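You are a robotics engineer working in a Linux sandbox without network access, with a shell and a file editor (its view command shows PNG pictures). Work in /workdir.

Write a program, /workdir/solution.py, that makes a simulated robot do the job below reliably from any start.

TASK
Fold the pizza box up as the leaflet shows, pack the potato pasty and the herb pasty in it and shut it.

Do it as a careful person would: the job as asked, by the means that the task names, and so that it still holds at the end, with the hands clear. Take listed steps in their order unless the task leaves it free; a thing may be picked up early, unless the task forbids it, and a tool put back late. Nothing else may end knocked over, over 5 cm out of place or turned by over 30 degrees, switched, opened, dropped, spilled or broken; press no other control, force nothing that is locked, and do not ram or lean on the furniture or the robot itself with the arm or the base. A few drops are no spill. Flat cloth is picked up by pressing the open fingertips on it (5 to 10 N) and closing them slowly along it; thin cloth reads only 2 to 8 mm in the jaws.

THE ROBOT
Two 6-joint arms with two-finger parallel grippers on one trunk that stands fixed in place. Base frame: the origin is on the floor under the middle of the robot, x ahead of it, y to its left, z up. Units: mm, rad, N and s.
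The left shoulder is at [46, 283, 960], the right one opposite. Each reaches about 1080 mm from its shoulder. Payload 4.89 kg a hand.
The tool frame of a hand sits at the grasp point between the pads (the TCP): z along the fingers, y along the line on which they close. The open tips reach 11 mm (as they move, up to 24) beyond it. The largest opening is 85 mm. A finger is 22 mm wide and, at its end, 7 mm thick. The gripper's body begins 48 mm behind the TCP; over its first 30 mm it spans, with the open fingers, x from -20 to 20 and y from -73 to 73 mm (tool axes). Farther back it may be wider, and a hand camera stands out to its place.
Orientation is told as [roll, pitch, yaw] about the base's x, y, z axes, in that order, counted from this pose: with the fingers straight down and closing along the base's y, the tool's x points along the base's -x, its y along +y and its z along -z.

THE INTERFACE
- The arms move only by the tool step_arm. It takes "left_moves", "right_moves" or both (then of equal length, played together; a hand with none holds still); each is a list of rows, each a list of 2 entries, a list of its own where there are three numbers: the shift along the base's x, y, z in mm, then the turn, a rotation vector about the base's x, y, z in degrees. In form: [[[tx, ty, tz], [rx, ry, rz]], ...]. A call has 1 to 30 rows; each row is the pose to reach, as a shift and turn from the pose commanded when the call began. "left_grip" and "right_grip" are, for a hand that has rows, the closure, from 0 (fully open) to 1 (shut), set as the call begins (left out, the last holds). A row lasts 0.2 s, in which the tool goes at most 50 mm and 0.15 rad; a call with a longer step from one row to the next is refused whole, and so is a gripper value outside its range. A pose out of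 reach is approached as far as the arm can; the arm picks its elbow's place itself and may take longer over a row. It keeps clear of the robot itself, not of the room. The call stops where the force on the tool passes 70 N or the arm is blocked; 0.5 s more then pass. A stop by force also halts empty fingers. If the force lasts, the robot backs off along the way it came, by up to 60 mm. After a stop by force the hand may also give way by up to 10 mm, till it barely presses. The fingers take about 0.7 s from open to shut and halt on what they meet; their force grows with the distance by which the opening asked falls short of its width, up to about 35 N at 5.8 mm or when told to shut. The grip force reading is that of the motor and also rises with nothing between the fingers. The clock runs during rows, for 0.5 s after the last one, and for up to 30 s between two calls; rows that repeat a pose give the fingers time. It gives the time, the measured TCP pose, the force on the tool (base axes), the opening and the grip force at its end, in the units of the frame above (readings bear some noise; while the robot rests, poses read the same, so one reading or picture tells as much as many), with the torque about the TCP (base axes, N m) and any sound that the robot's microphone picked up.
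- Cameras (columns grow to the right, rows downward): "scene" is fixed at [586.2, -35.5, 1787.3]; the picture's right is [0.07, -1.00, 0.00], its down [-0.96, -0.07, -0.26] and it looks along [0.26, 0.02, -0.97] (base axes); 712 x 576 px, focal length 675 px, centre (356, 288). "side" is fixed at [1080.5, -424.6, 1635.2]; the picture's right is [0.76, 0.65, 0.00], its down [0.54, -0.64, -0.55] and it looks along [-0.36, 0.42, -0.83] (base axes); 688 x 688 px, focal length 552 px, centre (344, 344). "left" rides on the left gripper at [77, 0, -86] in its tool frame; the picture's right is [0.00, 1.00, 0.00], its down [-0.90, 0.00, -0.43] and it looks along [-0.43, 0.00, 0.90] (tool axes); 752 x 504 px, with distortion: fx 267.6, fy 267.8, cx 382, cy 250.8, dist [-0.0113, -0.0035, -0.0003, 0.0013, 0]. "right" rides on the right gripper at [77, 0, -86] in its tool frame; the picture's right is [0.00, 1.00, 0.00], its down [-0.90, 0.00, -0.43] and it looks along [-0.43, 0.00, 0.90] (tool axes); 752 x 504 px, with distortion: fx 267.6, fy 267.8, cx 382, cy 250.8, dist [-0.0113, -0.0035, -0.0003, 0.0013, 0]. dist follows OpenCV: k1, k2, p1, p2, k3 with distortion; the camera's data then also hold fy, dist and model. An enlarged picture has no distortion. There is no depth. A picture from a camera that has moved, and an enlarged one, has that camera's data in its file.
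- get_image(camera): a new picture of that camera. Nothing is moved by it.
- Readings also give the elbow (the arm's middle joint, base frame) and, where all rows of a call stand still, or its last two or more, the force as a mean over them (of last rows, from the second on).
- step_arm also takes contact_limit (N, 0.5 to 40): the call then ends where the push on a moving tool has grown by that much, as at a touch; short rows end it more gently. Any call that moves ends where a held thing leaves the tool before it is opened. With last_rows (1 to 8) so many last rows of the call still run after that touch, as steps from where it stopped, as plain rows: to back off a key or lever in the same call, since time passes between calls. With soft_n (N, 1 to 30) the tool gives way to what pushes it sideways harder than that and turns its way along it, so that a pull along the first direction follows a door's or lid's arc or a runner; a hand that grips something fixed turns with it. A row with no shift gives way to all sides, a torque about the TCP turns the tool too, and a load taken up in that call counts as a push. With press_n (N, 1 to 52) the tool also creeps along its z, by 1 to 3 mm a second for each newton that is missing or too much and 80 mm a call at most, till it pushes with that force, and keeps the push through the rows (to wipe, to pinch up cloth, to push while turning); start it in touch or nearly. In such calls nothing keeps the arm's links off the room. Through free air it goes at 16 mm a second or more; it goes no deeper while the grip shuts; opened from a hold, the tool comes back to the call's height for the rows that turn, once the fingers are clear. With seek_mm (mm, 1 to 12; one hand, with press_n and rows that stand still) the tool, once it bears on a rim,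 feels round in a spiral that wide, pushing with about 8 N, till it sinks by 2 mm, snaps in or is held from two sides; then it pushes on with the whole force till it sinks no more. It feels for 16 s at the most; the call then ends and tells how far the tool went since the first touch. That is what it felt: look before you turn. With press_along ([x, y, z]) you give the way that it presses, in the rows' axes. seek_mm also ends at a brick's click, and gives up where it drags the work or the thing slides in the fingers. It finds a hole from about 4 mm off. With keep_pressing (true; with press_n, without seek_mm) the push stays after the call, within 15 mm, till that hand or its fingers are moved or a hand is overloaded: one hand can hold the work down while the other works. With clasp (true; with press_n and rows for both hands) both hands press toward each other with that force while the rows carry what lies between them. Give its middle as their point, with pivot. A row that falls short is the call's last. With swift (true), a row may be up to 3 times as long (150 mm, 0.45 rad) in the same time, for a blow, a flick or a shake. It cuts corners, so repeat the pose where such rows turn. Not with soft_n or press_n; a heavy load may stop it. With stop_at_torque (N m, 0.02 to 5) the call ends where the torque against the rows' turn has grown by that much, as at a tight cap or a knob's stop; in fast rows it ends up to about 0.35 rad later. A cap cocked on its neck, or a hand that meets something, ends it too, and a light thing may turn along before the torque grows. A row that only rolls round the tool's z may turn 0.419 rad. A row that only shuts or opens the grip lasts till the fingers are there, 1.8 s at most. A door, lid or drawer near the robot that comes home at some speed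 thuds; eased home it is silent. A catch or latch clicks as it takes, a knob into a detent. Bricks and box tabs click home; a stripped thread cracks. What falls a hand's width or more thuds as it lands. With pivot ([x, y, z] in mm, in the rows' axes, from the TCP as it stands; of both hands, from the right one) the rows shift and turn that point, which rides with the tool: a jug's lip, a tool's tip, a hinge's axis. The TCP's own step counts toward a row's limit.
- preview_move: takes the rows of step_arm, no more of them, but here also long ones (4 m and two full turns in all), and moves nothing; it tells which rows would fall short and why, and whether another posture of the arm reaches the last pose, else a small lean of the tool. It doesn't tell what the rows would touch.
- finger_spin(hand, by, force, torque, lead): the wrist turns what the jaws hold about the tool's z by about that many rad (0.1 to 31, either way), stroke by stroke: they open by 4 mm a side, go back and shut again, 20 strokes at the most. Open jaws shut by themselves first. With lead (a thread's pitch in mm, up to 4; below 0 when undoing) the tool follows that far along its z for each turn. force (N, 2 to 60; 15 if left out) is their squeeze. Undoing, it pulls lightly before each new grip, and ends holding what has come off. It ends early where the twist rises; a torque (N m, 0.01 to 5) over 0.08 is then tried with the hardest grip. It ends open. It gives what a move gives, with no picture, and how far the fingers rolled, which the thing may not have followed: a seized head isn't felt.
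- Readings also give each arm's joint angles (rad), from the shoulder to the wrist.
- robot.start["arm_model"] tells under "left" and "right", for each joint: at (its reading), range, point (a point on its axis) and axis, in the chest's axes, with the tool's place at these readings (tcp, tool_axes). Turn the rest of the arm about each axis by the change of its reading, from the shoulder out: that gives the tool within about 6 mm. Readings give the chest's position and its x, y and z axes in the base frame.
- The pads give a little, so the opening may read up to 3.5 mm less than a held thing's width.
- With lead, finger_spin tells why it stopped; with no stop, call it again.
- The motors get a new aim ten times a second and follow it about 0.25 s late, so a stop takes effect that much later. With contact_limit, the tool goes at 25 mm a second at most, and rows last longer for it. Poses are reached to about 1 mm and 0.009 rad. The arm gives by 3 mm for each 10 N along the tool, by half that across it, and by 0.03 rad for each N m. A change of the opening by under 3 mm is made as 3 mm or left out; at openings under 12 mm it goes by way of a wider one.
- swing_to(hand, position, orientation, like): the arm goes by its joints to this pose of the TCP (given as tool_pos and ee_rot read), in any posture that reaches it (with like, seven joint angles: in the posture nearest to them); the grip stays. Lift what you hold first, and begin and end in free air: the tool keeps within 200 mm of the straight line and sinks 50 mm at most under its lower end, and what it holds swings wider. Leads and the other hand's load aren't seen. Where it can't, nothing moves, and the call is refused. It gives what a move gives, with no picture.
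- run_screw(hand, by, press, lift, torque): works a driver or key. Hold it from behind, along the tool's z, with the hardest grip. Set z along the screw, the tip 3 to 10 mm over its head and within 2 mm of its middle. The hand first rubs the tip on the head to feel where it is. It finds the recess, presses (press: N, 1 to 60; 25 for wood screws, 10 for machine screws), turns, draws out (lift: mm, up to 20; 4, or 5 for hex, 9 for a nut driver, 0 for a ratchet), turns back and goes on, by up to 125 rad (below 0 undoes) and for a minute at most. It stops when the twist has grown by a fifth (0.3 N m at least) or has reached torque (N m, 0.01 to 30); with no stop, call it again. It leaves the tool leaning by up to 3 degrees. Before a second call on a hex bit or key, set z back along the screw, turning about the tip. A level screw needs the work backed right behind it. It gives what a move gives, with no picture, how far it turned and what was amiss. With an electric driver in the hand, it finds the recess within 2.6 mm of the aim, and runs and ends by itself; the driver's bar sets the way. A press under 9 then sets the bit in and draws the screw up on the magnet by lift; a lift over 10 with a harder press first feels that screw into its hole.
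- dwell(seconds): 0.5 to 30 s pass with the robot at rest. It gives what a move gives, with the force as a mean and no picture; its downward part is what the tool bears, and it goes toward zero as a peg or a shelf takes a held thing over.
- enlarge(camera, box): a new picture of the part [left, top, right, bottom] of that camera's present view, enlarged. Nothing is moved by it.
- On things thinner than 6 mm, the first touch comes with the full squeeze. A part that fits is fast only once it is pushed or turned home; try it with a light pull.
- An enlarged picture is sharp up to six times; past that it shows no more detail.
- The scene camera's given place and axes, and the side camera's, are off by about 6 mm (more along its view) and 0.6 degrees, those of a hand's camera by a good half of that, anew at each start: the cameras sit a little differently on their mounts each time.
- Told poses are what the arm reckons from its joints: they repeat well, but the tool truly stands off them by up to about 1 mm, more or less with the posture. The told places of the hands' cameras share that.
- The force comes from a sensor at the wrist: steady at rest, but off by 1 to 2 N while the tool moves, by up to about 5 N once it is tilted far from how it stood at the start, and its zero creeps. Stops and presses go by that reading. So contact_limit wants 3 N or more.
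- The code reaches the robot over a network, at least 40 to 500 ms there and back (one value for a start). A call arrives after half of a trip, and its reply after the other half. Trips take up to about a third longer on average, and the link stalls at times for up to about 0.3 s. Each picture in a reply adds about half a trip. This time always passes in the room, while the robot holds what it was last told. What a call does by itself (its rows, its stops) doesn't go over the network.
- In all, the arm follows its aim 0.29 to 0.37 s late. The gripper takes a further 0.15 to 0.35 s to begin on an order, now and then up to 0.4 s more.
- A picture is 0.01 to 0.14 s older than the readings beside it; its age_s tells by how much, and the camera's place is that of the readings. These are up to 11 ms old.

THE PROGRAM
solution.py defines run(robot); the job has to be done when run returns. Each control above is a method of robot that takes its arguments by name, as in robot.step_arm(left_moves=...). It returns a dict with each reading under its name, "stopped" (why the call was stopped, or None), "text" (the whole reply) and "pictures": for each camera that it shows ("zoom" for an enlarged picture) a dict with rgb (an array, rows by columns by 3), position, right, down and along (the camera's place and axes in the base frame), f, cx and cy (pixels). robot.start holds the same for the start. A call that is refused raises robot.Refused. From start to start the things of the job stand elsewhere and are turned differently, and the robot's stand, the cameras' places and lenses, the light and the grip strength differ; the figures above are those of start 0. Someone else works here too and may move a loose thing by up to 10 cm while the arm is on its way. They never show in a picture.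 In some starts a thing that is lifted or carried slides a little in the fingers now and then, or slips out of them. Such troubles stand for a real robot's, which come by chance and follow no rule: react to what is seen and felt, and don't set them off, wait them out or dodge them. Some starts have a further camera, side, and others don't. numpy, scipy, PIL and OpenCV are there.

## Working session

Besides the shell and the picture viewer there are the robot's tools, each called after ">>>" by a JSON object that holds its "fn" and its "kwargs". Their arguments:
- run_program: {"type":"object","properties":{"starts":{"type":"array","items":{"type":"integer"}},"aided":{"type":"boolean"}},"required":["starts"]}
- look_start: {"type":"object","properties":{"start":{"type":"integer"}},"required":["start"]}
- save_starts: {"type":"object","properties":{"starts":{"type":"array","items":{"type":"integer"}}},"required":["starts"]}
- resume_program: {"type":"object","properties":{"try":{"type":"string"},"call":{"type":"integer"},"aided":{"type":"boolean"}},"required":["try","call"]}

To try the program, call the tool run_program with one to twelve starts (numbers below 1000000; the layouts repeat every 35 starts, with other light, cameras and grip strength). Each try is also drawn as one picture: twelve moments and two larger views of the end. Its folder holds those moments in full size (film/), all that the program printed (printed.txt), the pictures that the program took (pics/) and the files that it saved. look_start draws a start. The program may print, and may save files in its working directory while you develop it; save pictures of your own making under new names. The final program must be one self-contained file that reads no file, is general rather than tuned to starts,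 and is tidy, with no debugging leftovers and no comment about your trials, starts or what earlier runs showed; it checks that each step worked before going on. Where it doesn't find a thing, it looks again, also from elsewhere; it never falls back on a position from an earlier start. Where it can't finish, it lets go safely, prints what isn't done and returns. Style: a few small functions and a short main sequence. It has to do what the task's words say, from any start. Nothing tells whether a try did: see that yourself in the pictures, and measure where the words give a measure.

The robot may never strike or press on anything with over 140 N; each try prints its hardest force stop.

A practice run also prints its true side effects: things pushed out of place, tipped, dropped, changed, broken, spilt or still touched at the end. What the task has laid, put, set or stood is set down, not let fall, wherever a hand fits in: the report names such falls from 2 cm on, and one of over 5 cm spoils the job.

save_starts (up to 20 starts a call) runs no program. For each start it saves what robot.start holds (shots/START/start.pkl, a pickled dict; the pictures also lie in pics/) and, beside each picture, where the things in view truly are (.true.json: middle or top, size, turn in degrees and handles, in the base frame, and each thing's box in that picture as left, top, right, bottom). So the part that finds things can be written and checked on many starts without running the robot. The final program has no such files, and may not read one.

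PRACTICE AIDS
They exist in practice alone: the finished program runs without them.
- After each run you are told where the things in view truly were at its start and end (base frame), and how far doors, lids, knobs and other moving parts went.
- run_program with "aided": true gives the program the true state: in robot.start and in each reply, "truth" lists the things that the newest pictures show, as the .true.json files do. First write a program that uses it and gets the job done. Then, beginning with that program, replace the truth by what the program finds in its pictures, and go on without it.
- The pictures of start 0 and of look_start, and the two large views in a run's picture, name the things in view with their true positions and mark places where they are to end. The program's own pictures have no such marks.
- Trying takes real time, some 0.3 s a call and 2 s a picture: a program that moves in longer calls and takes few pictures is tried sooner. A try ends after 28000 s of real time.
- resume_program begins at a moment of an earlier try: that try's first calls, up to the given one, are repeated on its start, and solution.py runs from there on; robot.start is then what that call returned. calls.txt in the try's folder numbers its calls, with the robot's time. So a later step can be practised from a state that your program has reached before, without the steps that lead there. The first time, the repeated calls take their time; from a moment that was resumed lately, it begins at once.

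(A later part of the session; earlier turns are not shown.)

>>> {"fn": "run_program", "kwargs": {"starts": [7,10,4,15,9,12,3,17], "aided": true}}

```text
start 7: the program ran to its end; ended at 623 s after 366 calls; force stops 0; side effects: none; picture: runs/037_start7/film.png
truly, at the start (base frame, mm): pizza box middle [785.0, 49.0, 741.0], turned -20.0 degrees; potato pasty middle [1017.0, -207.0, 763.0], turned 114.0 degrees; pizza box inside top [785.0, 51.0, 743.0], turned -20.0 degrees; herb pasty middle [923.0, -240.0, 763.0], turned 105.0 degrees; pizza box left back ear middle [724.0, 190.0, 741.0], turned to 0.0 degrees (shut 90.0, open 0.0); pizza box left side middle [685.0, 86.0, 741.0], turned to 0.0 degrees (shut 90.0, open 0.0); pizza box left lid wing middle [772.0, 289.0, 741.0], turned to 0.0 degrees (shut 90.0, open 0.0); pizza box back wall middle [824.0, 154.0, 741.0], turned to -0.0 degrees (shut 90.0, open 0.0); pizza box lid middle [861.0, 253.0, 741.0], turned to 0.0 degrees (shut 90.0, open 0.0); pizza box left front ear middle [646.0, -19.0, 741.0], turned to -0.0 degrees (shut 90.0, open 0.0); pizza box right back ear middle [923.0, 116.0, 741.0], turned to 0.0 degrees (shut 90.0, open 0.0); pizza box front wall middle [746.0, -55.0, 741.0], turned to -0.0 degrees (shut 90.0, open 0.0); pizza box lid flap middle [896.0, 348.0, 741.0], turned to 0.0 degrees (shut 90.0, open 0.0); pizza box right side middle [884.0, 12.0, 741.0], turned to 0.0 degrees (shut 90.0, open 0.0); pizza box right lid wing middle [952.0, 222.0, 741.0], turned to 0.0 degrees (shut 90.0, open 0.0); pizza box wall top middle [736.0, -81.0, 741.0], turned to -0.0 degrees (shut 90.0, open 0.0)
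truly, at the end (base frame, mm): pizza box middle [681.0, 89.0, 741.0], turned -5.0 degrees; pizza box back wall middle [689.0, 175.0, 766.0], turned to 90.6 degrees (shut 90.0, open 0.0); pizza box left lid wing middle [604.0, 98.0, 771.0], turned to 87.8 degrees (shut 90.0, open 0.0); pizza box left side middle [600.0, 97.0, 766.0], turned to 89.5 degrees (shut 90.0, open 0.0)
truly, parts that move: pizza box left back ear turns from 90 (shut) to 0 (open) degrees: 0 at the start, -4.8 to 159.8 on the way, 92.9 at the end; pizza box left side turns from 90 (shut) to 0 (open) degrees: 0 at the start, 0 to 136.8 on the way, 89.5 at the end; pizza box left lid wing turns from 90 (shut) to 0 (open) degrees: 0 at the start, 0 to 99.7 on the way, 87.8 at the end; pizza box back wall turns from 90 (shut) to 0 (open) degrees: -0 at the start, -0.1 to 90.6 on the way, 90.6 at the end; pizza box lid turns from 90 (shut) to 0 (open) degrees: 0 at the start, -1 to 89.5 on the way, 89.5 at the end; pizza box left front ear turns from 90 (shut) to 0 (open) degrees: -0 at the start, -4.8 to 159.2 on the way, 89.6 at the end; pizza box right back ear turns from 90 (shut) to 0 (open) degrees: 0 at the start, -5.4 to 157.6 on the way, 92.1 at the end; pizza box front wall turns from 90 (shut) to 0 (open) degrees: -0 at the start, -0 to 91.4 on the way, 89.4 at the end
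-275] -65 (p err [27 -1  0] 1)
446s see  [ 297 -332] -75 (h err [4 2 0] -0) [ 387 -295] -62 (p err [6 3 0] 4)
448s see  [ 297 -332] -75 (h err [3 2 0] -0) [ 388 -298] -64 (p err [4 4 0] 2)
453s felt: e=[-0.2 -0.2  0. ] F=[-0.2  0.4  1. ] w=76.4  11.5
457s probed: e=[-0.8 -0.5 -0. ] F=[-0.3  0.1 -0.9] w=56.4  0.0
458s gripped: e=[-0.3 -0.4 -0.2] F=[0.1 0.4 0.2] w=51.5  51.0 0.8
463s gripped: e=[ 0.1 -0.4  0.5] F=[-0.7 -0.3  2.4] w=50.8  49.8 2.8
466s gripped: e=[-0.2 -0.5 -0.7] F=[0.2 0.  1.1] w=50.4  49.1 2.9
470s gripped: e=[-0.1 -0.3 -0.6] F=[-0.7 -0.1  1.3] w=49.7  48.6 4.5
477s see  [1 8] -2 (h err [2 3 2] -1)
482s set: e=[0. 0. 0.] F=[ 0.1  0.2 -0.7] w=49.7  None [-1.4 12.1 24.8] 4.9
487s see  [0 8] -1 (h err [1 3 0] -0)
499s see  [-11  70] -2 (h err [ 14 -19  -9] 1) [ 382 -275] -65 (p err [27 -1  0] 1)
505s see  [ 390 -296] -66 (p err [4 1 0] 0)
509s see  [ 390 -297] -66 (p err [3 1 0] -0)
517s behind: e=[-0.1 -0.1  0.4] F=[0.4 1.  0. ] w=0.0 box [-4 -1  2] -1
520s drawn: e=[ 0.1 -0.1  0.7] F=[ 1.1  1.4 -0.1] w=0.0 box [-4 -1  2] -1
525s see  [ 335 -336] -53 (p err [4 2 0] 0)
528s see  [ 334 -337] -53 (p err [4 3 0] 0)
534s felt: e=[ 0.  -0.5  0. ] F=[0.2 0.2 0.2] w=75.9  11.2
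537s probed: e=[-0.1  0.   0. ] F=[ 0.1  0.3 -0.9] w=55.9  0.1
539s gripped: e=[-0.1  0.1  0. ] F=[0.7 0.8 0.7] w=51.5  51.0 1.5
543s gripped: e=[-0.   0.2 -0.4] F=[-0.   0.3 -0.6] w=51.5  49.8 8.1
550s see  [-10  -5] -33 (p err [16  1 -2] -32)
555s set: e=[0. 0. 0.] F=[0.1 0.2 0.4] w=51.5  None [ 10.9 -14.3  31.4] 7.4
561s see  [ 0 46] -3 (h err [1 4 0] 0) [ 12 -16] -2 (p err [2 3 0] -1)
578s swung: e=[-0.3  0.2  0. ] F=[0.6 0.2 1.5] w=49.7 box [-5 -1  1] -1 B=91 lid=30 [ 0.9 -1.  20.8]
582s beside: e=[0.5 0.2 0.5] F=[ 0.2  0.7 -0.1] w=0.0 box [-6 -2  1] -2 [ 0.1 -0.4  1.4]
585s wings in: e=[ 2.   1.2 -0.3] F=[ 6.2 -0.1  1.2] w=50.4 box [ 0 -9  1] -2 lid=26 Lw=99 Rw=97 [ 6.2 -0.1  1.2] [-8.   0.6  0.9]
588s lowered: e=[ 1.7  1.4 -0.2] F=[5.9 0.2 2.5] w=50.8 box [ 1 -9  2] -4 lid=54 Rw=100 [5.9 0.2 2.5] [-6.7 -0.5  2.2]
592s wings free: e=[ 0.4 -0.3  0. ] F=[0.  0.  0.5] w=49.7 box [ 2 -9  1] -4 Ls=90 Lw=87 Rw=89 [0.  0.  0.5] [0.9 0.3 0. ]
595s down: e=[-0.  -0.2  0.6] F=[ 0.2 -0.6  3.1] w=49.7 box [  3 -10   1] -4 Rs=91 lid=87
605s pressed: e=[1.1 0.2 1.2] F=[ 0.  -0.7  2.1] w=0.0 box [  3 -10   1] -4 lid=89 Rw=88
612s LID: e=[0.5 0.1 0. ] F=[-0.1  0.2  0.7] w=0.0  0.9
620s pushed: e=[0. 0. 0.] F=[ 0.7  0.5 -0.5] w=0.0 box [ 51 -12   1] -5
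The box is folded, packed and shut.

start 10: the program ran to its end; ended at 543 s after 315 calls; force stops 0; side effects: none; picture: runs/037_start10/film.png
truly, at the start (base frame, mm): pizza box middle [793.0, 204.0, 741.0], turned 4.0 degrees; potato pasty middle [997.0, -175.0, 763.0], turned -118.0 degrees; pizza box inside top [793.0, 206.0, 743.0], turned 4.0 degrees; herb pasty middle [1081.0, -229.0, 763.0], turned -127.0 degrees; pizza box left side middle [687.0, 197.0, 741.0], turned to 0.0 degrees (shut 90.0, open 0.0); pizza box left back ear middle [680.0, 308.0, 741.0], turned to 0.0 degrees (shut 90.0, open 0.0); pizza box left front ear middle [695.0, 85.0, 741.0], turned to -0.0 degrees (shut 90.0, open 0.0); pizza box left lid wing middle [682.0, 418.0, 741.0], turned to 0.0 degrees (shut 90.0, open 0.0); pizza box back wall middle [786.0, 315.0, 741.0], turned to -0.0 degrees (shut 90.0, open 0.0); pizza box front wall middle [801.0, 93.0, 741.0], turned to -0.0 degrees (shut 90.0, open 0.0); pizza box lid middle [778.0, 421.0, 741.0], turned to 0.0 degrees (shut 90.0, open 0.0); pizza box wall top middle [803.0, 65.0, 741.0], turned to -0.0 degrees (shut 90.0, open 0.0); pizza box inner wall middle [805.0, 38.0, 741.0], turned to 0.0 degrees (shut 90.0, open 0.0); pizza box right side middle [899.0, 212.0, 741.0], turned to 0.0 degrees (shut 90.0, open 0.0); pizza box right back ear middle [891.0, 322.0, 741.0], turned to 0.0 degrees (shut 90.0, open 0.0); pizza box lid flap middle [772.0, 522.0, 741.0], turned to 0.0 degrees (shut 90.0, open 0.0)
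truly, at the end (base frame, mm): pizza box middle [677.0, 101.0, 741.0], turned 0.0 degrees; potato pasty middle [687.0, 152.0, 754.0], turned 179.0 degrees; pizza box inside top [677.0, 102.0, 743.0], turned 0.0 degrees; herb pasty middle [1081.0, -229.0, 763.0], turned -127.0 degrees; pizza box lid flap middle [676.0, 353.0, 870.0], turned to 98.7 degrees (shut 90.0, open 0.0); pizza box left lid wing middle [589.0, 291.0, 827.0], turned to 55.6 degrees (shut 90.0, open 0.0); pizza box lid middle [676.0, 298.0, 812.0], turned to -0.5 degrees (shut 90.0, open 0.0); pizza box right lid wing middle [764.0, 292.0, 827.0], turned to 57.4 degrees (shut 90.0, open 0.0); pizza box left back ear middle [623.0, 182.0, 765.0], turned to 93.5 degrees (shut 90.0, open 0.0); pizza box back wall middle [677.0, 208.0, 755.0], turned to 32.8 degrees (shut 90.0, open 0.0); pizza box right back ear middle [730.0, 184.0, 765.0], turned to 89.8 degrees (shut 90.0, open 0.0); pizza box left side middle [596.0, 100.0, 766.0], turned to 91.3 degrees (shut 90.0, open 0.0)
truly, parts that move: pizza box left side turns from 90 (shut) to 0 (open) degrees: 0 at the start, 0 to 135.5 on the way, 91.3 at the end; pizza box left back ear turns from 90 (shut) to 0 (open) degrees: 0 at the start, -2.2 to 161.5 on the way, 93.5 at the end; pizza box left front ear turns from 90 (shut) to 0 (open) degrees: -0 at the start, -2.2 to 159.7 on the way, 89.6 at the end; pizza box left lid wing turns from 90 (shut) to 0 (open) degrees: 0 at the start, 0 to 97.3 on the way, 55.6 at the end; pizza box back wall turns from 90 (shut) to 0 (open) degrees: -0 at the start, -0.1 to 90 on the way, 32.8 at the end; pizza box front wall turns from 90 (shut) to 0 (open) degrees: -0 at the start, -0 to 91.4 on the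 way, 89.4 at the end; pizza box lid turns from 90 (shut) to 0 (open) degrees: 0 at the start, -1 to 4 on the way, -0.5 at the end; pizza box wall top turns from 90 (shut) to 0 (open) degrees: -0 at the start, -0 to 95 on the way, 93.3 at the end
6s lid pinned: e=[ 1.4 -0.7 -0.7] F=[-4.9 -6.3 39.7] w=0.0 box [ 1 11 44] 0 tilt30 B=30
348s blank [680.6 100.8 740. ] -0.2 mount [ 0.  0. -0. -0. -0. -0.] len 310.0 edge None true ([682.0, 112.0, 785.0], 0.0)
364s held: e=[-1.3 -1.3 -0.6] F=[-4.6 -2.  -0.1] w=0.0 box [ 1 11 44] 0 tilt30 Lw=97
368s PANEL: e=[-0.3 -0.9  0.2] F=[-0.3 -0.1 -1.1] w=0.0 box [ 1 11 45] 0 tilt30 Lw=56 4.4
379s squeezed: e=[ 5.5 -0.3  2.5] F=[15.8 -0.6  0.6] w=0.0  [ 1.9  0.  -2.5]
383s prised: e=[ 5.2 -0.1  3.2] F=[15.7 -0.4  3.2] w=0.0 box [ 1 12 45] 0 tilt30 Rw=34 True
396s held: e=[ 1.3 -1.7  1.5] F=[ 3.9 -2.7  0.2] w=0.0 box [ 1 12 45] 0 tilt30 Rw=100
401s PANEL: e=[ 0.2 -0.7 -0.9] F=[-0.7 -0.  -0.9] w=0.0 box [ 1 12 45] 0 tilt30 Rw=57 4.7
415s squeezed: e=[0.2 5.5 2. ] F=[-2.4 14.7  4. ] w=0.0  [ 0.   0.3 -2.3]
419s prised: e=[0.2 6.  2.2] F=[-1.7 15.8  4.9] w=0.0 box [ 1 12 45] 0 tilt30 flap=33 True
433s held: e=[0.1 0.2 0.7] F=[0.6 0.  1.9] w=0.0 box [ 1 12 45] 0 tilt30 flap=168
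437s PANEL: e=[ 0.2 -0.6 -0.3] F=[ 0.2 -0.7 -1.1] w=0.0 box [ 1 12 45] 0 tilt30 flap=99 3.1
440s lid folded: e=[0. 0. 0.] F=[-0.6 -0.2 -0.1] w=0.0 box [ 1 -1  1] 0 B=33
453s steady: e=[ 1.5 -0.4 -2.2] F=[ 1.4 -0.9 12.2] w=0.0 box [ 0 -1  2] 0
455s see  [ 322 -272] 64 (p err [-4  3  0] 2) [ 407 -324] 56 (h err [-6  3  0] 3)
461s see  [ 318 -275] 64 (p err [0 1 0] 2) [ 403 -329] 51 (h err [-1  2  0] -2)
464s see  [ 318 -274] 63 (p err [-1  1  0] 1) [ 404 -328] 50 (h err [-1  3  0] -3)
471s felt: e=[ 0.1 -0.5  0. ] F=[ 0.2 -0.1  0.4] w=76.4  12.0
474s probed: e=[-0.1  0.1 -0.3] F=[-0.2 -0.  -0.4] w=56.4  0.1
476s gripped: e=[ 0.5 -0.7 -0. ] F=[-0.1  0.5 -0.4] w=51.1  51.0 0.1
480s gripped: e=[ 0.3 -0.7 -0.6] F=[-0.1  0.2 -0.3] w=50.7  49.4 4.9
487s see  [-7 11] 1 (p err [ 8 -1 -4] 1)
492s set: e=[0. 0. 0.] F=[ 0.1  0.1 -0.1] w=50.7  None [ 2.3 11.8 33.7] 4.4
496s see  [ 7 11] 0 (p err [0 0 0] 0)
508s see  [10 46] -0 (p err [-2  5 -9] 1) [ 407 -324] 55 (h err [-6  2  0] 2)
514s see  [ 398 -326] 53 (h err [ 1 -4  0] 0)
521s see  [ 402 -328] 52 (h err [0 1 0] -1)
EXC Trouble('a pasty is out of reach') ['pack:1108', 'pack_pasty:1078', 'draw_nearer:991']
Stopped, as a pasty is out of reach. Not done: pack, shut lid, push onto table, park
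534s astray: e=[ 264.9 -271.6  -67.7] F=[0.4 0.2 1. ] w=0.0  {'left_mean force': [0.53, 0.04, 1.01], 'right_mean force': [-0.56, 0.06, -1.19]}
539s astray: e=[567.2 114.8 -81.7] F=[-0.2  0.3 -0.9] w=84.7  {"left joints allow a turn about the tool's z of": [2.618, -3.316]}

start 4: the program ran to its end; ended at 672 s after 405 calls; force stops 0; side effects: none; picture: runs/037_start4/film.png
truly, at the start (base frame, mm): pizza box middle [796.0, 174.0, 741.0], turned 13.0 degrees; potato pasty middle [979.0, -122.0, 763.0], turned 129.0 degrees; pizza box inside top [796.0, 176.0, 743.0], turned 13.0 degrees; herb pasty middle [896.0, -178.0, 763.0], turned 120.0 degrees; pizza box left back ear middle [668.0, 258.0, 741.0], turned to 0.0 degrees (shut 90.0, open 0.0); pizza box left lid wing middle [653.0, 367.0, 741.0], turned to 0.0 degrees (shut 90.0, open 0.0); pizza box back wall middle [771.0, 282.0, 741.0], turned to -0.0 degrees (shut 90.0, open 0.0); pizza box lid middle [747.0, 386.0, 741.0], turned to 0.0 degrees (shut 90.0, open 0.0); pizza box left side middle [693.0, 150.0, 741.0], turned to 0.0 degrees (shut 90.0, open 0.0); pizza box lid flap middle [724.0, 484.0, 741.0], turned to 0.0 degrees (shut 90.0, open 0.0); pizza box right lid wing middle [840.0, 411.0, 741.0], turned to 0.0 degrees (shut 90.0, open 0.0); pizza box right back ear middle [874.0, 306.0, 741.0], turned to 0.0 degrees (shut 90.0, open 0.0); pizza box left front ear middle [719.0, 40.0, 741.0], turned to -0.0 degrees (shut 90.0, open 0.0); pizza box right side middle [900.0, 198.0, 741.0], turned to 0.0 degrees (shut 90.0, open 0.0); pizza box front wall middle [821.0, 66.0, 741.0], turned to -0.0 degrees (shut 90.0, open 0.0); pizza box wall top middle [828.0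, 39.0, 741.0], turned to -0.0 degrees (shut 90.0, open 0.0)
truly, at the end (base frame, mm): pizza box middle [683.0, 90.0, 741.0], turned -4.0 degrees; pizza box inside top [683.0, 91.0, 743.0], turned -4.0 degrees; pizza box back wall middle [689.0, 176.0, 766.0], turned to 90.5 degrees (shut 90.0, open 0.0); pizza box left lid wing middle [606.0, 96.0, 771.0], turned to 87.8 degrees (shut 90.0, open 0.0); pizza box left side middle [602.0, 95.0, 766.0], turned to 89.5 degrees (shut 90.0, open 0.0)
truly, parts that move: pizza box left back ear turns from 90 (shut) to 0 (open) degrees: 0 at the start, -4.3 to 160.5 on the way, 93 at the end; pizza box left lid wing turns from 90 (shut) to 0 (open) degrees: 0 at the start, 0 to 102.3 on the way, 87.8 at the end; pizza box back wall turns from 90 (shut) to 0 (open) degrees: -0 at the start, -0.4 to 90.6 on the way, 90.5 at the end; pizza box lid turns from 90 (shut) to 0 (open) degrees: 0 at the start, -1 to 89.8 on the way, 89.8 at the end; pizza box left side turns from 90 (shut) to 0 (open) degrees: 0 at the start, 0 to 136.6 on the way, 89.5 at the end; pizza box lid flap turns from 90 (shut) to 0 (open) degrees: 0 at the start, 0 to 167.7 on the way, 98.2 at the end; pizza box right lid wing turns from 90 (shut) to 0 (open) degrees: 0 at the start, 0 to 99.3 on the way, 88 at the end; pizza box right back ear turns from 90 (shut) to 0 (open) degrees: 0 at the start, -3.9 to 157.7 on the way, 91.3 at the end
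   0.  -0.2] w=51.2  51.0 0.1
522s gripped: e=[-0.2  1.2  0.2] F=[-0.4  0.3  0.3] w=50.0  49.5 1.9
526s gripped: e=[-0.3  0.5  0.4] F=[-0.3  1.2  1.6] w=50.0  48.3 3.7
  528s EXTRA None stopped in row 4 (right hand): the held thing left the tool; the commanded pose is now the measured one
534s see  [ 345 -224] -49 (p err [0 0 0] -1)
537s see  [ 346 -224] -48 (p err [-1  1  0] -0)
544s felt: e=[-0.7  0.3  0. ] F=[-0.6  0.7  1.2] w=76.4  11.9
548s probed: e=[0.2 0.3 0.4] F=[ 0.3  0.1 -0.3] w=56.4  0.1
550s gripped: e=[ 0.   0.6 -0.2] F=[ 0.   0.3 -0.1] w=51.2  51.0 0.1
553s gripped: e=[ 0.2 -0.   0.4] F=[0.  0.8 0.4] w=50.4  49.5 2.5
558s gripped: e=[-0.8 -0.   0.2] F=[-0.7  0.4  2.3] w=50.4  48.7 4.3
564s see  [-38  -4] -34 (p err [36 14 -8] -33)
568s set: e=[0. 0. 0.] F=[-0.1  0.9 -1. ] w=50.8  None [ 21.6 -13.7  47.8] 7.3
573s see  [-4 51] 3 (h err [0 0 0] 1) [ 20 -12] 12 (p err [-1  2  0] -0)
575s see  [-4 52] 3 (h err [ 0 -1  0] 1) [ 20 -12] 12 (p err [0 1 0] -0)
577s see  [-4 52] 4 (h err [-1 -2  0] 2) [ 21 -12] 12 (p err [-1  1  0] -0)
583s felt: e=[-0.8  0.5  0. ] F=[0.4 0.4 1.5] w=61.2  3.4
586s probed: e=[-0.4 -0.   0.5] F=[0.2 0.8 0.1] w=56.0  0.0
588s gripped: e=[-0.3  0.6 -0. ] F=[ 0.4  0.8 -0.4] w=51.6  51.0 1.7
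592s gripped: e=[-0.2 -0.   0.4] F=[-0.5  1.   2.8] w=52.0  49.9 4.0
596s see 
601s set: e=[0. 0. 0.] F=[0.3 0.7 0.4] w=52.0  None [ -0.7 -13.8  26.4] 4.2
606s see  [-5 54] 6 (h err [ 0 -1  0] 1) [  0 -15] 0 (p err [-1  2  0] 0)
624s swung: e=[0.2 0.3 0.4] F=[0.8 0.6 0.9] w=50.0 box [-4 -1  1] 0 Rs=91 B=91 lid=29 [-1.6  0.4 20. ]
629s beside: e=[ 0.4 -0.  -0.1] F=[-0.1  1.8 -0.2] w=0.0 box [-5 -4  1] -1 lid=28 [0.7 0.3 0.4]
632s wings in: e=[1.5 0.8 0.5] F=[ 6.7 -0.   0.6] w=50.8 box [ -3 -10   1] -2 lid=25 Lw=102 Rw=93 [ 6.7 -0.   0.6] [-7.   1.   0.6]
635s lowered: e=[1.2 0.7 0.9] F=[ 4.8 -0.2  2. ] w=51.2 box [ -2 -10   2] -3 lid=52 [ 4.8 -0.2  2. ] [-5.5  1.   1.6]
  637s EXTRA None stopped in row 4 (left hand): the held thing left the tool; the commanded pose is now the measured one
639s wings free: e=[-1.3 -0.5  1.2] F=[ 0.1 -0.4  0. ] w=50.0 box [  2 -10   1] -3 Lw=87 Rw=89 [ 0.1 -0.4  0. ] [ 0.3  2.  -0.4]
642s down: e=[-0.8 -0.8  2.2] F=[-0.1 -0.6  3.2] w=50.4 box [  2 -10   1] -3 lid=86
653s pressed: e=[-0.5  0.6  1.3] F=[0.3 0.3 3.1] w=0.0 box [  2 -10   1] -3 lid=90
660s LID: e=[-0.4  0.8  0. ] F=[0.2 1.  0.7] w=0.0  0.7
668s pushed: e=[0. 0. 0.] F=[0.  0.5 0. ] w=0.0 box [ 50 -11   1] -4
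The box is folded, packed and shut.

start 15: the program ran to its end; ended at 632 s after 400 calls; force stops 0; side effects: none; picture: runs/037_start15/film.png
truly, at the start (base frame, mm): pizza box middle [828.0, 238.0, 741.0], turned 50.0 degrees; potato pasty middle [817.0, -87.0, 763.0], turned -62.0 degrees; pizza box inside top [827.0, 239.0, 743.0], turned 50.0 degrees; herb pasty middle [909.0, -48.0, 763.0], turned -71.0 degrees; pizza box lid middle [661.0, 376.0, 741.0], turned to -0.0 degrees (shut 90.0, open 0.0); pizza box lid flap middle [583.0, 441.0, 741.0], turned to -0.0 degrees (shut 90.0, open 0.0); pizza box right lid wing middle [720.0, 452.0, 741.0], turned to 0.0 degrees (shut 90.0, open 0.0); pizza box left lid wing middle [597.0, 304.0, 741.0], turned to 0.0 degrees (shut 90.0, open 0.0); pizza box back wall middle [743.0, 309.0, 741.0], turned to -0.0 degrees (shut 90.0, open 0.0); pizza box right back ear middle [811.0, 390.0, 741.0], turned to 0.0 degrees (shut 90.0, open 0.0); pizza box left back ear middle [676.0, 227.0, 741.0], turned to 0.0 degrees (shut 90.0, open 0.0); cooling board middle [863.0, -68.0, 746.0], turned -67.0 degrees; pizza box right side middle [896.0, 320.0, 741.0], turned to -0.0 degrees (shut 90.0, open 0.0); pizza box left side middle [761.0, 156.0, 741.0], turned to 0.0 degrees (shut 90.0, open 0.0); pizza box left front ear middle [847.0, 84.0, 741.0], turned to -0.0 degrees (shut 90.0, open 0.0)
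truly, at the end (base frame, mm): pizza box middle [734.0, 86.0, 741.0], turned -5.0 degrees; pizza box inside top [734.0, 87.0, 743.0], turned -5.0 degrees; pizza box back wall middle [742.0, 172.0, 766.0], turned to 90.5 degrees (shut 90.0, open 0.0)
truly, parts that move: pizza box lid turns from 90 (shut) to 0 (open) degrees: -0 at the start, -1 to 90.5 on the way, 90.5 at the end; pizza box lid flap turns from 90 (shut) to 0 (open) degrees: -0 at the start, -0 to 167.8 on the way, 97.9 at the end; pizza box right lid wing turns from 90 (shut) to 0 (open) degrees: 0 at the start, 0 to 103.3 on the way, 87.8 at the end; pizza box left lid wing turns from 90 (shut) to 0 (open) degrees: 0 at the start, 0 to 98.6 on the way, 87.8 at the end; pizza box back wall turns from 90 (shut) to 0 (open) degrees: -0 at the start, -0.3 to 90.6 on the way, 90.5 at the end; pizza box right back ear turns from 90 (shut) to 0 (open) degrees: 0 at the start, -2.9 to 159.2 on the way, 90 at the end; pizza box left back ear turns from 90 (shut) to 0 (open) degrees: 0 at the start, -4.6 to 158.7 on the way, 90.8 at the end; pizza box right side turns from 90 (shut) to 0 (open) degrees: -0 at the start, -0 to 135.9 on the way, 89.6 at the end
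5s set: e=[0. 0. 0.] F=[-0.  -0.4  0.1] w=48.0  stopped in row 6 (right hand): the held thing left the tool; the commanded pose is now the measured one [ 105.  -175.6   66.5] 0.1
520s see  [-4 52] 7 (p err [3 0 0] 1)
523s see  [-19  54] 7 (p err [17 -4 -9] 1) [ 165 -174] -64 (h err [15 14  0] 0)
526s see  [ 183 -179] -64 (h err [2 0 0] 0)
528s see  [ 183 -180] -64 (h err [1 0 0] 0)
533s felt: e=[ 0.7 -0.   0. ] F=[-0.1  0.3  0.9] w=76.0  11.4
536s probed: e=[ 0.2 -0.   0.1] F=[-0.1  0.  -0.3] w=56.0  0.0
538s gripped: e=[0.1 0.1 0.5] F=[ 0.1 -0.  -0.2] w=51.2  51.0 1.3
541s gripped: e=[ 0.2  0.1 -0.3] F=[-0.  -0.5  0.3] w=50.4  49.5 2.4
  545s EXTRA None stopped in row 3 (right hand): the held thing left the tool; the commanded pose is now the measured one
547s gripped: e=[-0.4  0.1 -0.6] F=[-0.  -0.1 -0.5] w=49.6  48.7 1.0
  551s EXTRA None stopped in row 3 (right hand): the held thing left the tool; the commanded pose is now the measured one
553s gripped: e=[ 0.4 -0.3 -0.2] F=[ 0.2 -0.3  0. ] w=49.2  47.9 1.4
556s gripped: e=[ 0.  -0.3  0.4] F=[ 0.7 -0.1  2.9] w=48.8  47.4 3.0
560s gripped: e=[-0.1 -0.2  0.4] F=[ 0.7 -0.5  2.3] w=48.8  46.9 3.3
566s see 
570s set: e=[0. 0. 0.] F=[-0.3 -0.1 -0.1] w=48.4  None [ -0.3 -14.   29.4] 3.7
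574s see  [-5 52] 7 (p err [ 3 -1  0] 1) [  0 -15] -5 (h err [2 2 0] 0)
589s swung: e=[-0.7  0.6  0.4] F=[-0.9  0.   0.4] w=50.4 box [-6 -2  1] 1 B=90 lid=30 [ 0.4  0.4 19.6]
593s beside: e=[ 0.2 -0.1  1. ] F=[0.3 0.6 0.5] w=0.0 box [-7 -4  1] 0 lid=28 [-0.6 -0.4  0. ]
595s wings in: e=[1.2 0.6 1.1] F=[ 5.5 -1.  -0.3] w=51.2 box [  0 -11   1] -1 lid=25 Lw=97 Rw=101 [ 5.5 -1.  -0.3] [-6.8 -0.   2. ]
  597s EXTRA None stopped in row 3 (left hand): the held thing left the tool; the commanded pose is now the measured one
600s lowered: e=[0.8 0.2 1.6] F=[ 4.2 -0.8  1.5] w=53.2 box [  1 -12   2] -1 lid=51 Lw=99 Rw=103 [ 4.2 -0.8  1.5] [-4.8 -0.4  1.4]
  602s EXTRA None stopped in row 4 (left hand): the held thing left the tool; the commanded pose is now the measured one
603s wings free: e=[-0.3 -0.4  0.2] F=[-0.3 -0.6 -0.2] w=49.6 box [  2 -13   1] -2 Lw=87 Rw=87 [-0.3 -0.6 -0.2] [0.3 0.6 0.5]
606s down: e=[-0.2  0.1  0.8] F=[-0.4 -1.3  2.7] w=49.6 box [  2 -13   1] -2 lid=86
614s pressed: e=[-0.  -0.1  1. ] F=[-0.2 -0.9  3.1] w=0.0 box [  2 -13   1] -2 lid=89
620s LID: e=[ 0.8 -0.   0. ] F=[-0.2 -0.5  0.5] w=0.0  -0.5
628s pushed: e=[0. 0. 0.] F=[ 0.1 -0.6 -0.2] w=0.0 box [ 49 -17   1] -5 lid=90
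The box is folded, packed and shut.

start 9: the program ran to its end; ended at 614 s after 331 calls; force stops 0; side effects: none; picture: runs/037_start9/film.png
truly, at the start (base frame, mm): pizza box middle [731.0, -38.0, 741.0], turned -5.0 degrees; potato pasty middle [815.0, -323.0, 763.0], turned 161.0 degrees; pizza box inside top [731.0, -37.0, 743.0], turned -5.0 degrees; herb pasty middle [775.0, -415.0, 763.0], turned 152.0 degrees; pizza box left back ear middle [635.0, 81.0, 741.0], turned to 0.0 degrees (shut 90.0, open 0.0); pizza box left lid wing middle [655.0, 190.0, 741.0], turned to 0.0 degrees (shut 90.0, open 0.0); pizza box back wall middle [741.0, 72.0, 741.0], turned to -0.0 degrees (shut 90.0, open 0.0); pizza box lid middle [750.0, 178.0, 741.0], turned to 0.0 degrees (shut 90.0, open 0.0); pizza box left side middle [625.0, -29.0, 741.0], turned to 0.0 degrees (shut 90.0, open 0.0); pizza box lid flap middle [759.0, 279.0, 741.0], turned to 0.0 degrees (shut 90.0, open 0.0); pizza box right lid wing middle [846.0, 173.0, 741.0], turned to 0.0 degrees (shut 90.0, open 0.0); pizza box right back ear middle [847.0, 62.0, 741.0], turned to 0.0 degrees (shut 90.0, open 0.0); pizza box left front ear middle [616.0, -141.0, 741.0], turned to -0.0 degrees (shut 90.0, open 0.0); pizza box right side middle [837.0, -48.0, 741.0], turned to 0.0 degrees (shut 90.0, open 0.0); pizza box front wall middle [721.0, -149.0, 741.0], turned to -0.0 degrees (shut 90.0, open 0.0); pizza box wall top middle [719.0, -177.0, 741.0], turned to -0.0 degrees (shut 90.0, open 0.0)
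truly, at the end (base frame, mm): pizza box middle [678.0, 88.0, 741.0], turned -6.0 degrees; cooling board middle [795.0, -369.0, 746.0], turned 156.0 degrees; pizza box back wall middle [687.0, 173.0, 766.0], turned to 90.5 degrees (shut 90.0, open 0.0); pizza box left lid wing middle [601.0, 97.0, 770.0], turned to 87.9 degrees (shut 90.0, open 0.0); pizza box left side middle [597.0, 96.0, 766.0], turned to 90.4 degrees (shut 90.0, open 0.0)
truly, parts that move: pizza box left back ear turns from 90 (shut) to 0 (open) degrees: 0 at the start, -3.2 to 159.1 on the way, 91.8 at the end; pizza box left lid wing turns from 90 (shut) to 0 (open) degrees: 0 at the start, 0 to 102.2 on the way, 87.9 at the end; pizza box back wall turns from 90 (shut) to 0 (open) degrees: -0 at the start, -0.2 to 90.6 on the way, 90.5 at the end; pizza box lid turns from 90 (shut) to 0 (open) degrees: 0 at the start, -1 to 90.5 on the way, 90.5 at the end; pizza box left side turns from 90 (shut) to 0 (open) degrees: 0 at the start, 0 to 136.1 on the way, 90.4 at the end; pizza box lid flap turns from 90 (shut) to 0 (open) degrees: 0 at the start, 0 to 168.4 on the way, 98.8 at the end; pizza box right lid wing turns from 90 (shut) to 0 (open) degrees: 0 at the start, 0 to 99 on the way, 87.8 at the end; pizza box right back ear turns from 90 (shut) to 0 (open) degrees: 0 at the start, -2.6 to 158.6 on the way, 90.5 at the end
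] -28 (h err [4 0 0] 0) [ 188 -416] -18 (p err [ 4 -1  0] 1)
456s see  [ 150 -510] -28 (h err [4 0 0] 0) [ 188 -416] -16 (p err [ 5 -2  0] 3)
462s felt: e=[-0.1  0.1  0. ] F=[-0.2 -0.3  1. ] w=75.9  12.1
465s probed: e=[-0.8  0.3  0.2] F=[ 0.2 -0.3 -1.1] w=56.0  0.0
467s gripped: e=[-0.3  0.5 -0. ] F=[ 0.7  0.9 -0.3] w=51.5  51.0 1.0
  471s EXTRA None stopped in row 3 (right hand): the held thing left the tool; the commanded pose is now the measured one
472s gripped: e=[ 0.2 -0.2  0.2] F=[ 0.5 -0.1  0.4] w=50.4  49.8 1.9
476s gripped: e=[ 0.5  0.  -0. ] F=[ 0.2 -0.3  0. ] w=50.1  48.7 3.3
484s see  [-3 11] 1 (h err [ 6  0 -4] -0)
489s set: e=[0. 0. 0.] F=[ 0.1 -0.5 -0.7] w=50.1  None [ 3.9 11.5 31. ] 3.7
495s see  [ 2 11] 1 (h err [ 4 -1  0] 0) [ 203 -435] -34 (p err [-18   7   9] -15)
506s see  [17 44] 5 (h err [-12   8  -9] 1)
509s see  [ 191 -416] -20 (p err [ 1 -2  0] -1)
512s see  [ 188 -418] -19 (p err [4 0 0] 0)
514s see  [ 187 -418] -19 (p err [4 1 0] -0)
519s felt: e=[0.3 0.1 0. ] F=[ 0.4 -0.3  0.7] w=75.9  12.3
522s probed: e=[0.9 0.6 0.1] F=[ 0.6 -0.4 -0.3] w=56.0  0.0
524s gripped: e=[0.7 0.5 0.4] F=[ 0.6 -0.5 -0.4] w=52.1  51.0 1.8
528s gripped: e=[ 0.6  0.1 -0.2] F=[ 1.  -0.1 -1.1] w=51.5  50.4 2.8
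533s gripped: e=[0.4 0.1 0.3] F=[ 0.3  0.  -0.3] w=52.1  49.8 4.2
539s see 
545s set: e=[0. 0. 0.] F=[ 1.2  0.5 -0.2] w=52.1  None [  0.9 -13.8  26.3] 3.8
550s see  [  1 -13] -0 (p err [3 0 0] 1) [ 0 52] 5 (h err [ 4 -1  0] 0)
567s swung: e=[-0.4  0.1  0.6] F=[ 1.1  1.3 -0.3] w=50.4 box [-3  1  2] 0 B=91 lid=30 [ 0.1  1.1 20.8]
572s beside: e=[ 0.2 -0.9  1.1] F=[-0.   0.1 -1.2] w=0.0 box [-4 -1  1] -1 lid=29 [ 1.8  0.4 -1.2]
575s wings in: e=[1.8 0.9 1.4] F=[ 7.4  0.6 -0.6] w=51.2 box [-1 -6  1] -2 lid=26 Lw=100 Rw=94 [ 7.4  0.6 -0.6] [-6.8  0.3 -0.1]
578s lowered: e=[1.4 0.2 1.2] F=[6.2 0.8 1.1] w=51.2 box [ 0 -7  1] -4 lid=52 Lw=102 [6.2 0.8 1.1] [-4.9 -0.7  0.9]
  580s EXTRA None stopped in row 4 (left hand): the held thing left the tool; the commanded pose is now the measured one
581s wings free: e=[ 0.2 -0.3  0.4] F=[ 1.1 -0.3 -0.7] w=50.4 box [ 2 -7  1] -4 Ls=91 Rs=90 Lw=89 Rw=88 [ 1.1 -0.3 -0.7] [ 0.7 -0.4 -0.9]
585s down: e=[0.1 0.1 0.9] F=[ 0.4 -0.1  1.8] w=50.4 box [ 2 -7  1] -4 lid=86
594s pressed: e=[ 0.4 -0.5  0.5] F=[ 0.6 -0.5  1.6] w=0.0 box [ 2 -7  1] -4 lid=90
602s LID: e=[-0.5  0.7  0. ] F=[ 0.3 -0.6  0.1] w=0.0  0.3
610s pushed: e=[0. 0. 0.] F=[ 0.6 -0.6 -1.2] w=0.0 box [ 50 -10   1] -6 Rbe=90
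The box is folded, packed and shut.

start 12: the program ran to its end; ended at 633 s after 338 calls; force stops 0; side effects: none; picture: runs/037_start12/film.png
truly, at the start (base frame, mm): pizza box middle [852.0, 187.0, 741.0], turned 17.0 degrees; potato pasty middle [892.0, -249.0, 763.0], turned 99.0 degrees; pizza box inside top [852.0, 189.0, 743.0], turned 17.0 degrees; herb pasty middle [792.0, -256.0, 763.0], turned 90.0 degrees; pizza box left back ear middle [718.0, 262.0, 741.0], turned to 0.0 degrees (shut 90.0, open 0.0); cooling board middle [842.0, -252.0, 746.0], turned 94.0 degrees; pizza box left side middle [751.0, 156.0, 741.0], turned to 0.0 degrees (shut 90.0, open 0.0); pizza box left lid wing middle [695.0, 370.0, 741.0], turned to 0.0 degrees (shut 90.0, open 0.0); pizza box left front ear middle [784.0, 49.0, 741.0], turned to -0.0 degrees (shut 90.0, open 0.0); pizza box back wall middle [819.0, 294.0, 741.0], turned to -0.0 degrees (shut 90.0, open 0.0); pizza box lid middle [788.0, 395.0, 741.0], turned to 0.0 degrees (shut 90.0, open 0.0)
truly, at the end (base frame, mm): pizza box middle [780.0, 90.0, 741.0], turned -4.0 degrees; pizza box inside top [780.0, 92.0, 743.0], turned -4.0 degrees; cooling board middle [842.0, -252.0, 746.0], turned 94.0 degrees
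truly, parts that move: pizza box left back ear turns from 90 (shut) to 0 (open) degrees: 0 at the start, -2.8 to 160.5 on the way, 91.3 at the end; pizza box left side turns from 90 (shut) to 0 (open) degrees: 0 at the start, 0 to 135.8 on the way, 89.6 at the end; pizza box left lid wing turns from 90 (shut) to 0 (open) degrees: 0 at the start, 0 to 98.3 on the way, 87.8 at the end; pizza box left front ear turns from 90 (shut) to 0 (open) degrees: -0 at the start, -2.8 to 157.5 on the way, 89.6 at the end; pizza box back wall turns from 90 (shut) to 0 (open) degrees: -0 at the start, -0.2 to 90.6 on the way, 90.5 at the end; pizza box lid turns from 90 (shut) to 0 (open) degrees: 0 at the start, -0.9 to 90.1 on the way, 90.1 at the end; pizza box lid flap turns from 90 (shut) to 0 (open) degrees: 0 at the start, 0 to 167.4 on the way, 98.1 at the end; pizza box front wall turns from 90 (shut) to 0 (open) degrees: -0 at the start, -0 to 90.6 on the way, 89.4 at the end
2 -324] -80 (p err [24 -4  0] 1)
470s see  [  65 -350] -90 (h err [ 6 -3  0] -0) [ 165 -338] -72 (p err [ 9 -6  0] 9)
473s see  [  65 -350] -90 (h err [ 6 -3  0] -0) [ 165 -342] -77 (p err [ 6 -4  0] 4)
478s felt: e=[-0.2 -0.2  0. ] F=[ 0.3 -0.4  0.7] w=76.4  11.9
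482s probed: e=[-0.8 -0.2 -0. ] F=[-0.2 -0.4 -0.5] w=56.4  0.1
484s gripped: e=[-1.  -0.2  0.4] F=[-0.3 -0.3 -0.7] w=51.5  51.0 0.3
  488s EXTRA None stopped in row 3 (right hand): the held thing left the tool; the commanded pose is now the measured one
489s gripped: e=[-0.  -0.1  0.4] F=[-0.1 -0.1  0. ] w=50.4  49.8 0.0
493s gripped: e=[-0.2 -0.1 -0.3] F=[-0.2 -0.4 -0.5] w=49.7  48.7 0.5
497s gripped: e=[ 0.3 -0.4  0.4] F=[ 0.4 -0.2  1.8] w=48.1  48.0 3.5
504s see  [ 0 13] -0 (h err [ 5 -1  0] -0)
510s set: e=[0. 0. 0.] F=[ 0.  -0.1 -0.5] w=47.6  None [-1.4 11.7 26.1] 4.4
514s see  [ 0 13] -0 (h err [ 5 -2  0] -0) [ 162 -357] -76 (p err [-8  2  9] 5)
525s see  [ 0 70] 1 (h err [  6 -21  -9] 1) [ 162 -324] -80 (p err [24 -4  0] 1)
528s see  [ 164 -343] -82 (p err [ 5 -3  0] -1)
530s see  [ 164 -343] -81 (p err [ 6 -3  0] -0)
536s felt: e=[0.3 0.  0. ] F=[-0.2 -0.   0.7] w=76.4  11.9
540s probed: e=[-0.2 -0.3  0.1] F=[-0.3 -0.  -0.5] w=56.4  0.0
542s gripped: e=[ 0.7 -0.3  0.3] F=[-0.1 -0.5 -0.8] w=52.0  51.0 1.1
545s gripped: e=[ 0.4 -0.4  0.1] F=[ 0.1 -0.5  0.7] w=51.5  50.3 2.6
549s gripped: e=[ 0.7 -0.4  0.5] F=[-0.6  0.2  1.6] w=52.0  49.8 5.4
556s see  [-9 -3] -25 (p err [18 -3  0] -25)
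562s set: e=[0. 0. 0.] F=[-0.2 -0.  -0.8] w=51.5  None [ 11.  -14.1  25.7] 4.4
567s see  [ 0 54] 1 (h err [ 5 -2  0] 1) [  9 -12] 0 (p err [ 5 -2  0] 0)
585s swung: e=[0.2 0.1 0. ] F=[-0.3  1.3  1.8] w=49.9 box [-4 -1  1] 0 B=90 lid=30 [ 0.8 -2.5 19.8]
589s beside: e=[0.1 0.1 0.1] F=[ 0.9 -2.1  0.7] w=0.0 box [-4 -2  1] -1 [0.5 0.9 1.4]
592s wings in: e=[2.6 0.8 0. ] F=[6.3 1.1 1.5] w=50.7 box [-1 -8  1] -1 lid=26 Lw=98 Rw=95 [6.3 1.1 1.5] [-6.1 -2.5  1.8]
596s lowered: e=[2.1 1.1 0.2] F=[5.3 0.  1.8] w=50.7 box [ 0 -8  2] -2 lid=53 Rw=96 [5.3 0.  1.8] [-3.8 -2.   2.2]
599s wings free: e=[ 0.1 -0.5 -0.1] F=[0.6 0.8 0.4] w=49.9 box [ 2 -9  1] -2 Lw=87 Rw=89 [0.6 0.8 0.4] [ 1.2 -1.9  0.3]
602s down: e=[ 0.1 -0.7  0.7] F=[1.3 0.  3.6] w=49.9 box [ 2 -9  1] -2 lid=86
612s pressed: e=[0.4 0.2 0.8] F=[ 0.1 -0.4  1.9] w=0.0 box [ 2 -9  1] -2 lid=90 Rw=88
619s LID: e=[0.3 0.2 0. ] F=[-0.2 -0.3  0. ] w=0.0  0.6
628s pushed: e=[0. 0. 0.] F=[-0.4 -1.  -0.5] w=0.0 box [ 49 -10   1] -4
The box is folded, packed and shut.

start 3: the program ran to its end; ended at 675 s after 334 calls; force stops 0; side effects: none; picture: runs/037_start3/film.png
truly, at the start (base frame, mm): pizza box middle [753.0, 183.0, 741.0], turned -14.0 degrees; potato pasty middle [913.0, -200.0, 763.0], turned 110.0 degrees; pizza box inside top [753.0, 185.0, 743.0], turned -14.0 degrees; herb pasty middle [816.0, -227.0, 763.0], turned 101.0 degrees; pizza box left back ear middle [676.0, 315.0, 741.0], turned to 0.0 degrees (shut 90.0, open 0.0); cooling board middle [865.0, -213.0, 746.0], turned 105.0 degrees; pizza box left side middle [649.0, 208.0, 741.0], turned to -0.0 degrees (shut 90.0, open 0.0); pizza box left lid wing middle [711.0, 420.0, 741.0], turned to 0.0 degrees (shut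 90.0, open 0.0); pizza box back wall middle [779.0, 291.0, 741.0], turned to -0.0 degrees (shut 90.0, open 0.0); pizza box left front ear middle [623.0, 99.0, 741.0], turned to -0.0 degrees (shut 90.0, open 0.0); pizza box lid middle [804.0, 394.0, 741.0], turned to 0.0 degrees (shut 90.0, open 0.0); pizza box inner wall middle [714.0, 21.0, 741.0], turned to 0.0 degrees (shut 90.0, open 0.0); pizza box wall top middle [720.0, 48.0, 741.0], turned to -0.0 degrees (shut 90.0, open 0.0); pizza box front wall middle [727.0, 75.0, 741.0], turned to -0.0 degrees (shut 90.0, open 0.0); pizza box right back ear middle [882.0, 266.0, 741.0], turned to 0.0 degrees (shut 90.0, open 0.0); pizza box lid flap middle [827.0, 493.0, 741.0], turned to 0.0 degrees (shut 90.0, open 0.0)
truly, at the end (base frame, mm): pizza box middle [726.0, 90.0, 741.0], turned -3.0 degrees; pizza box inside top [726.0, 91.0, 743.0], turned -3.0 degrees; pizza box back wall middle [730.0, 176.0, 766.0], turned to 90.5 degrees (shut 90.0, open 0.0)
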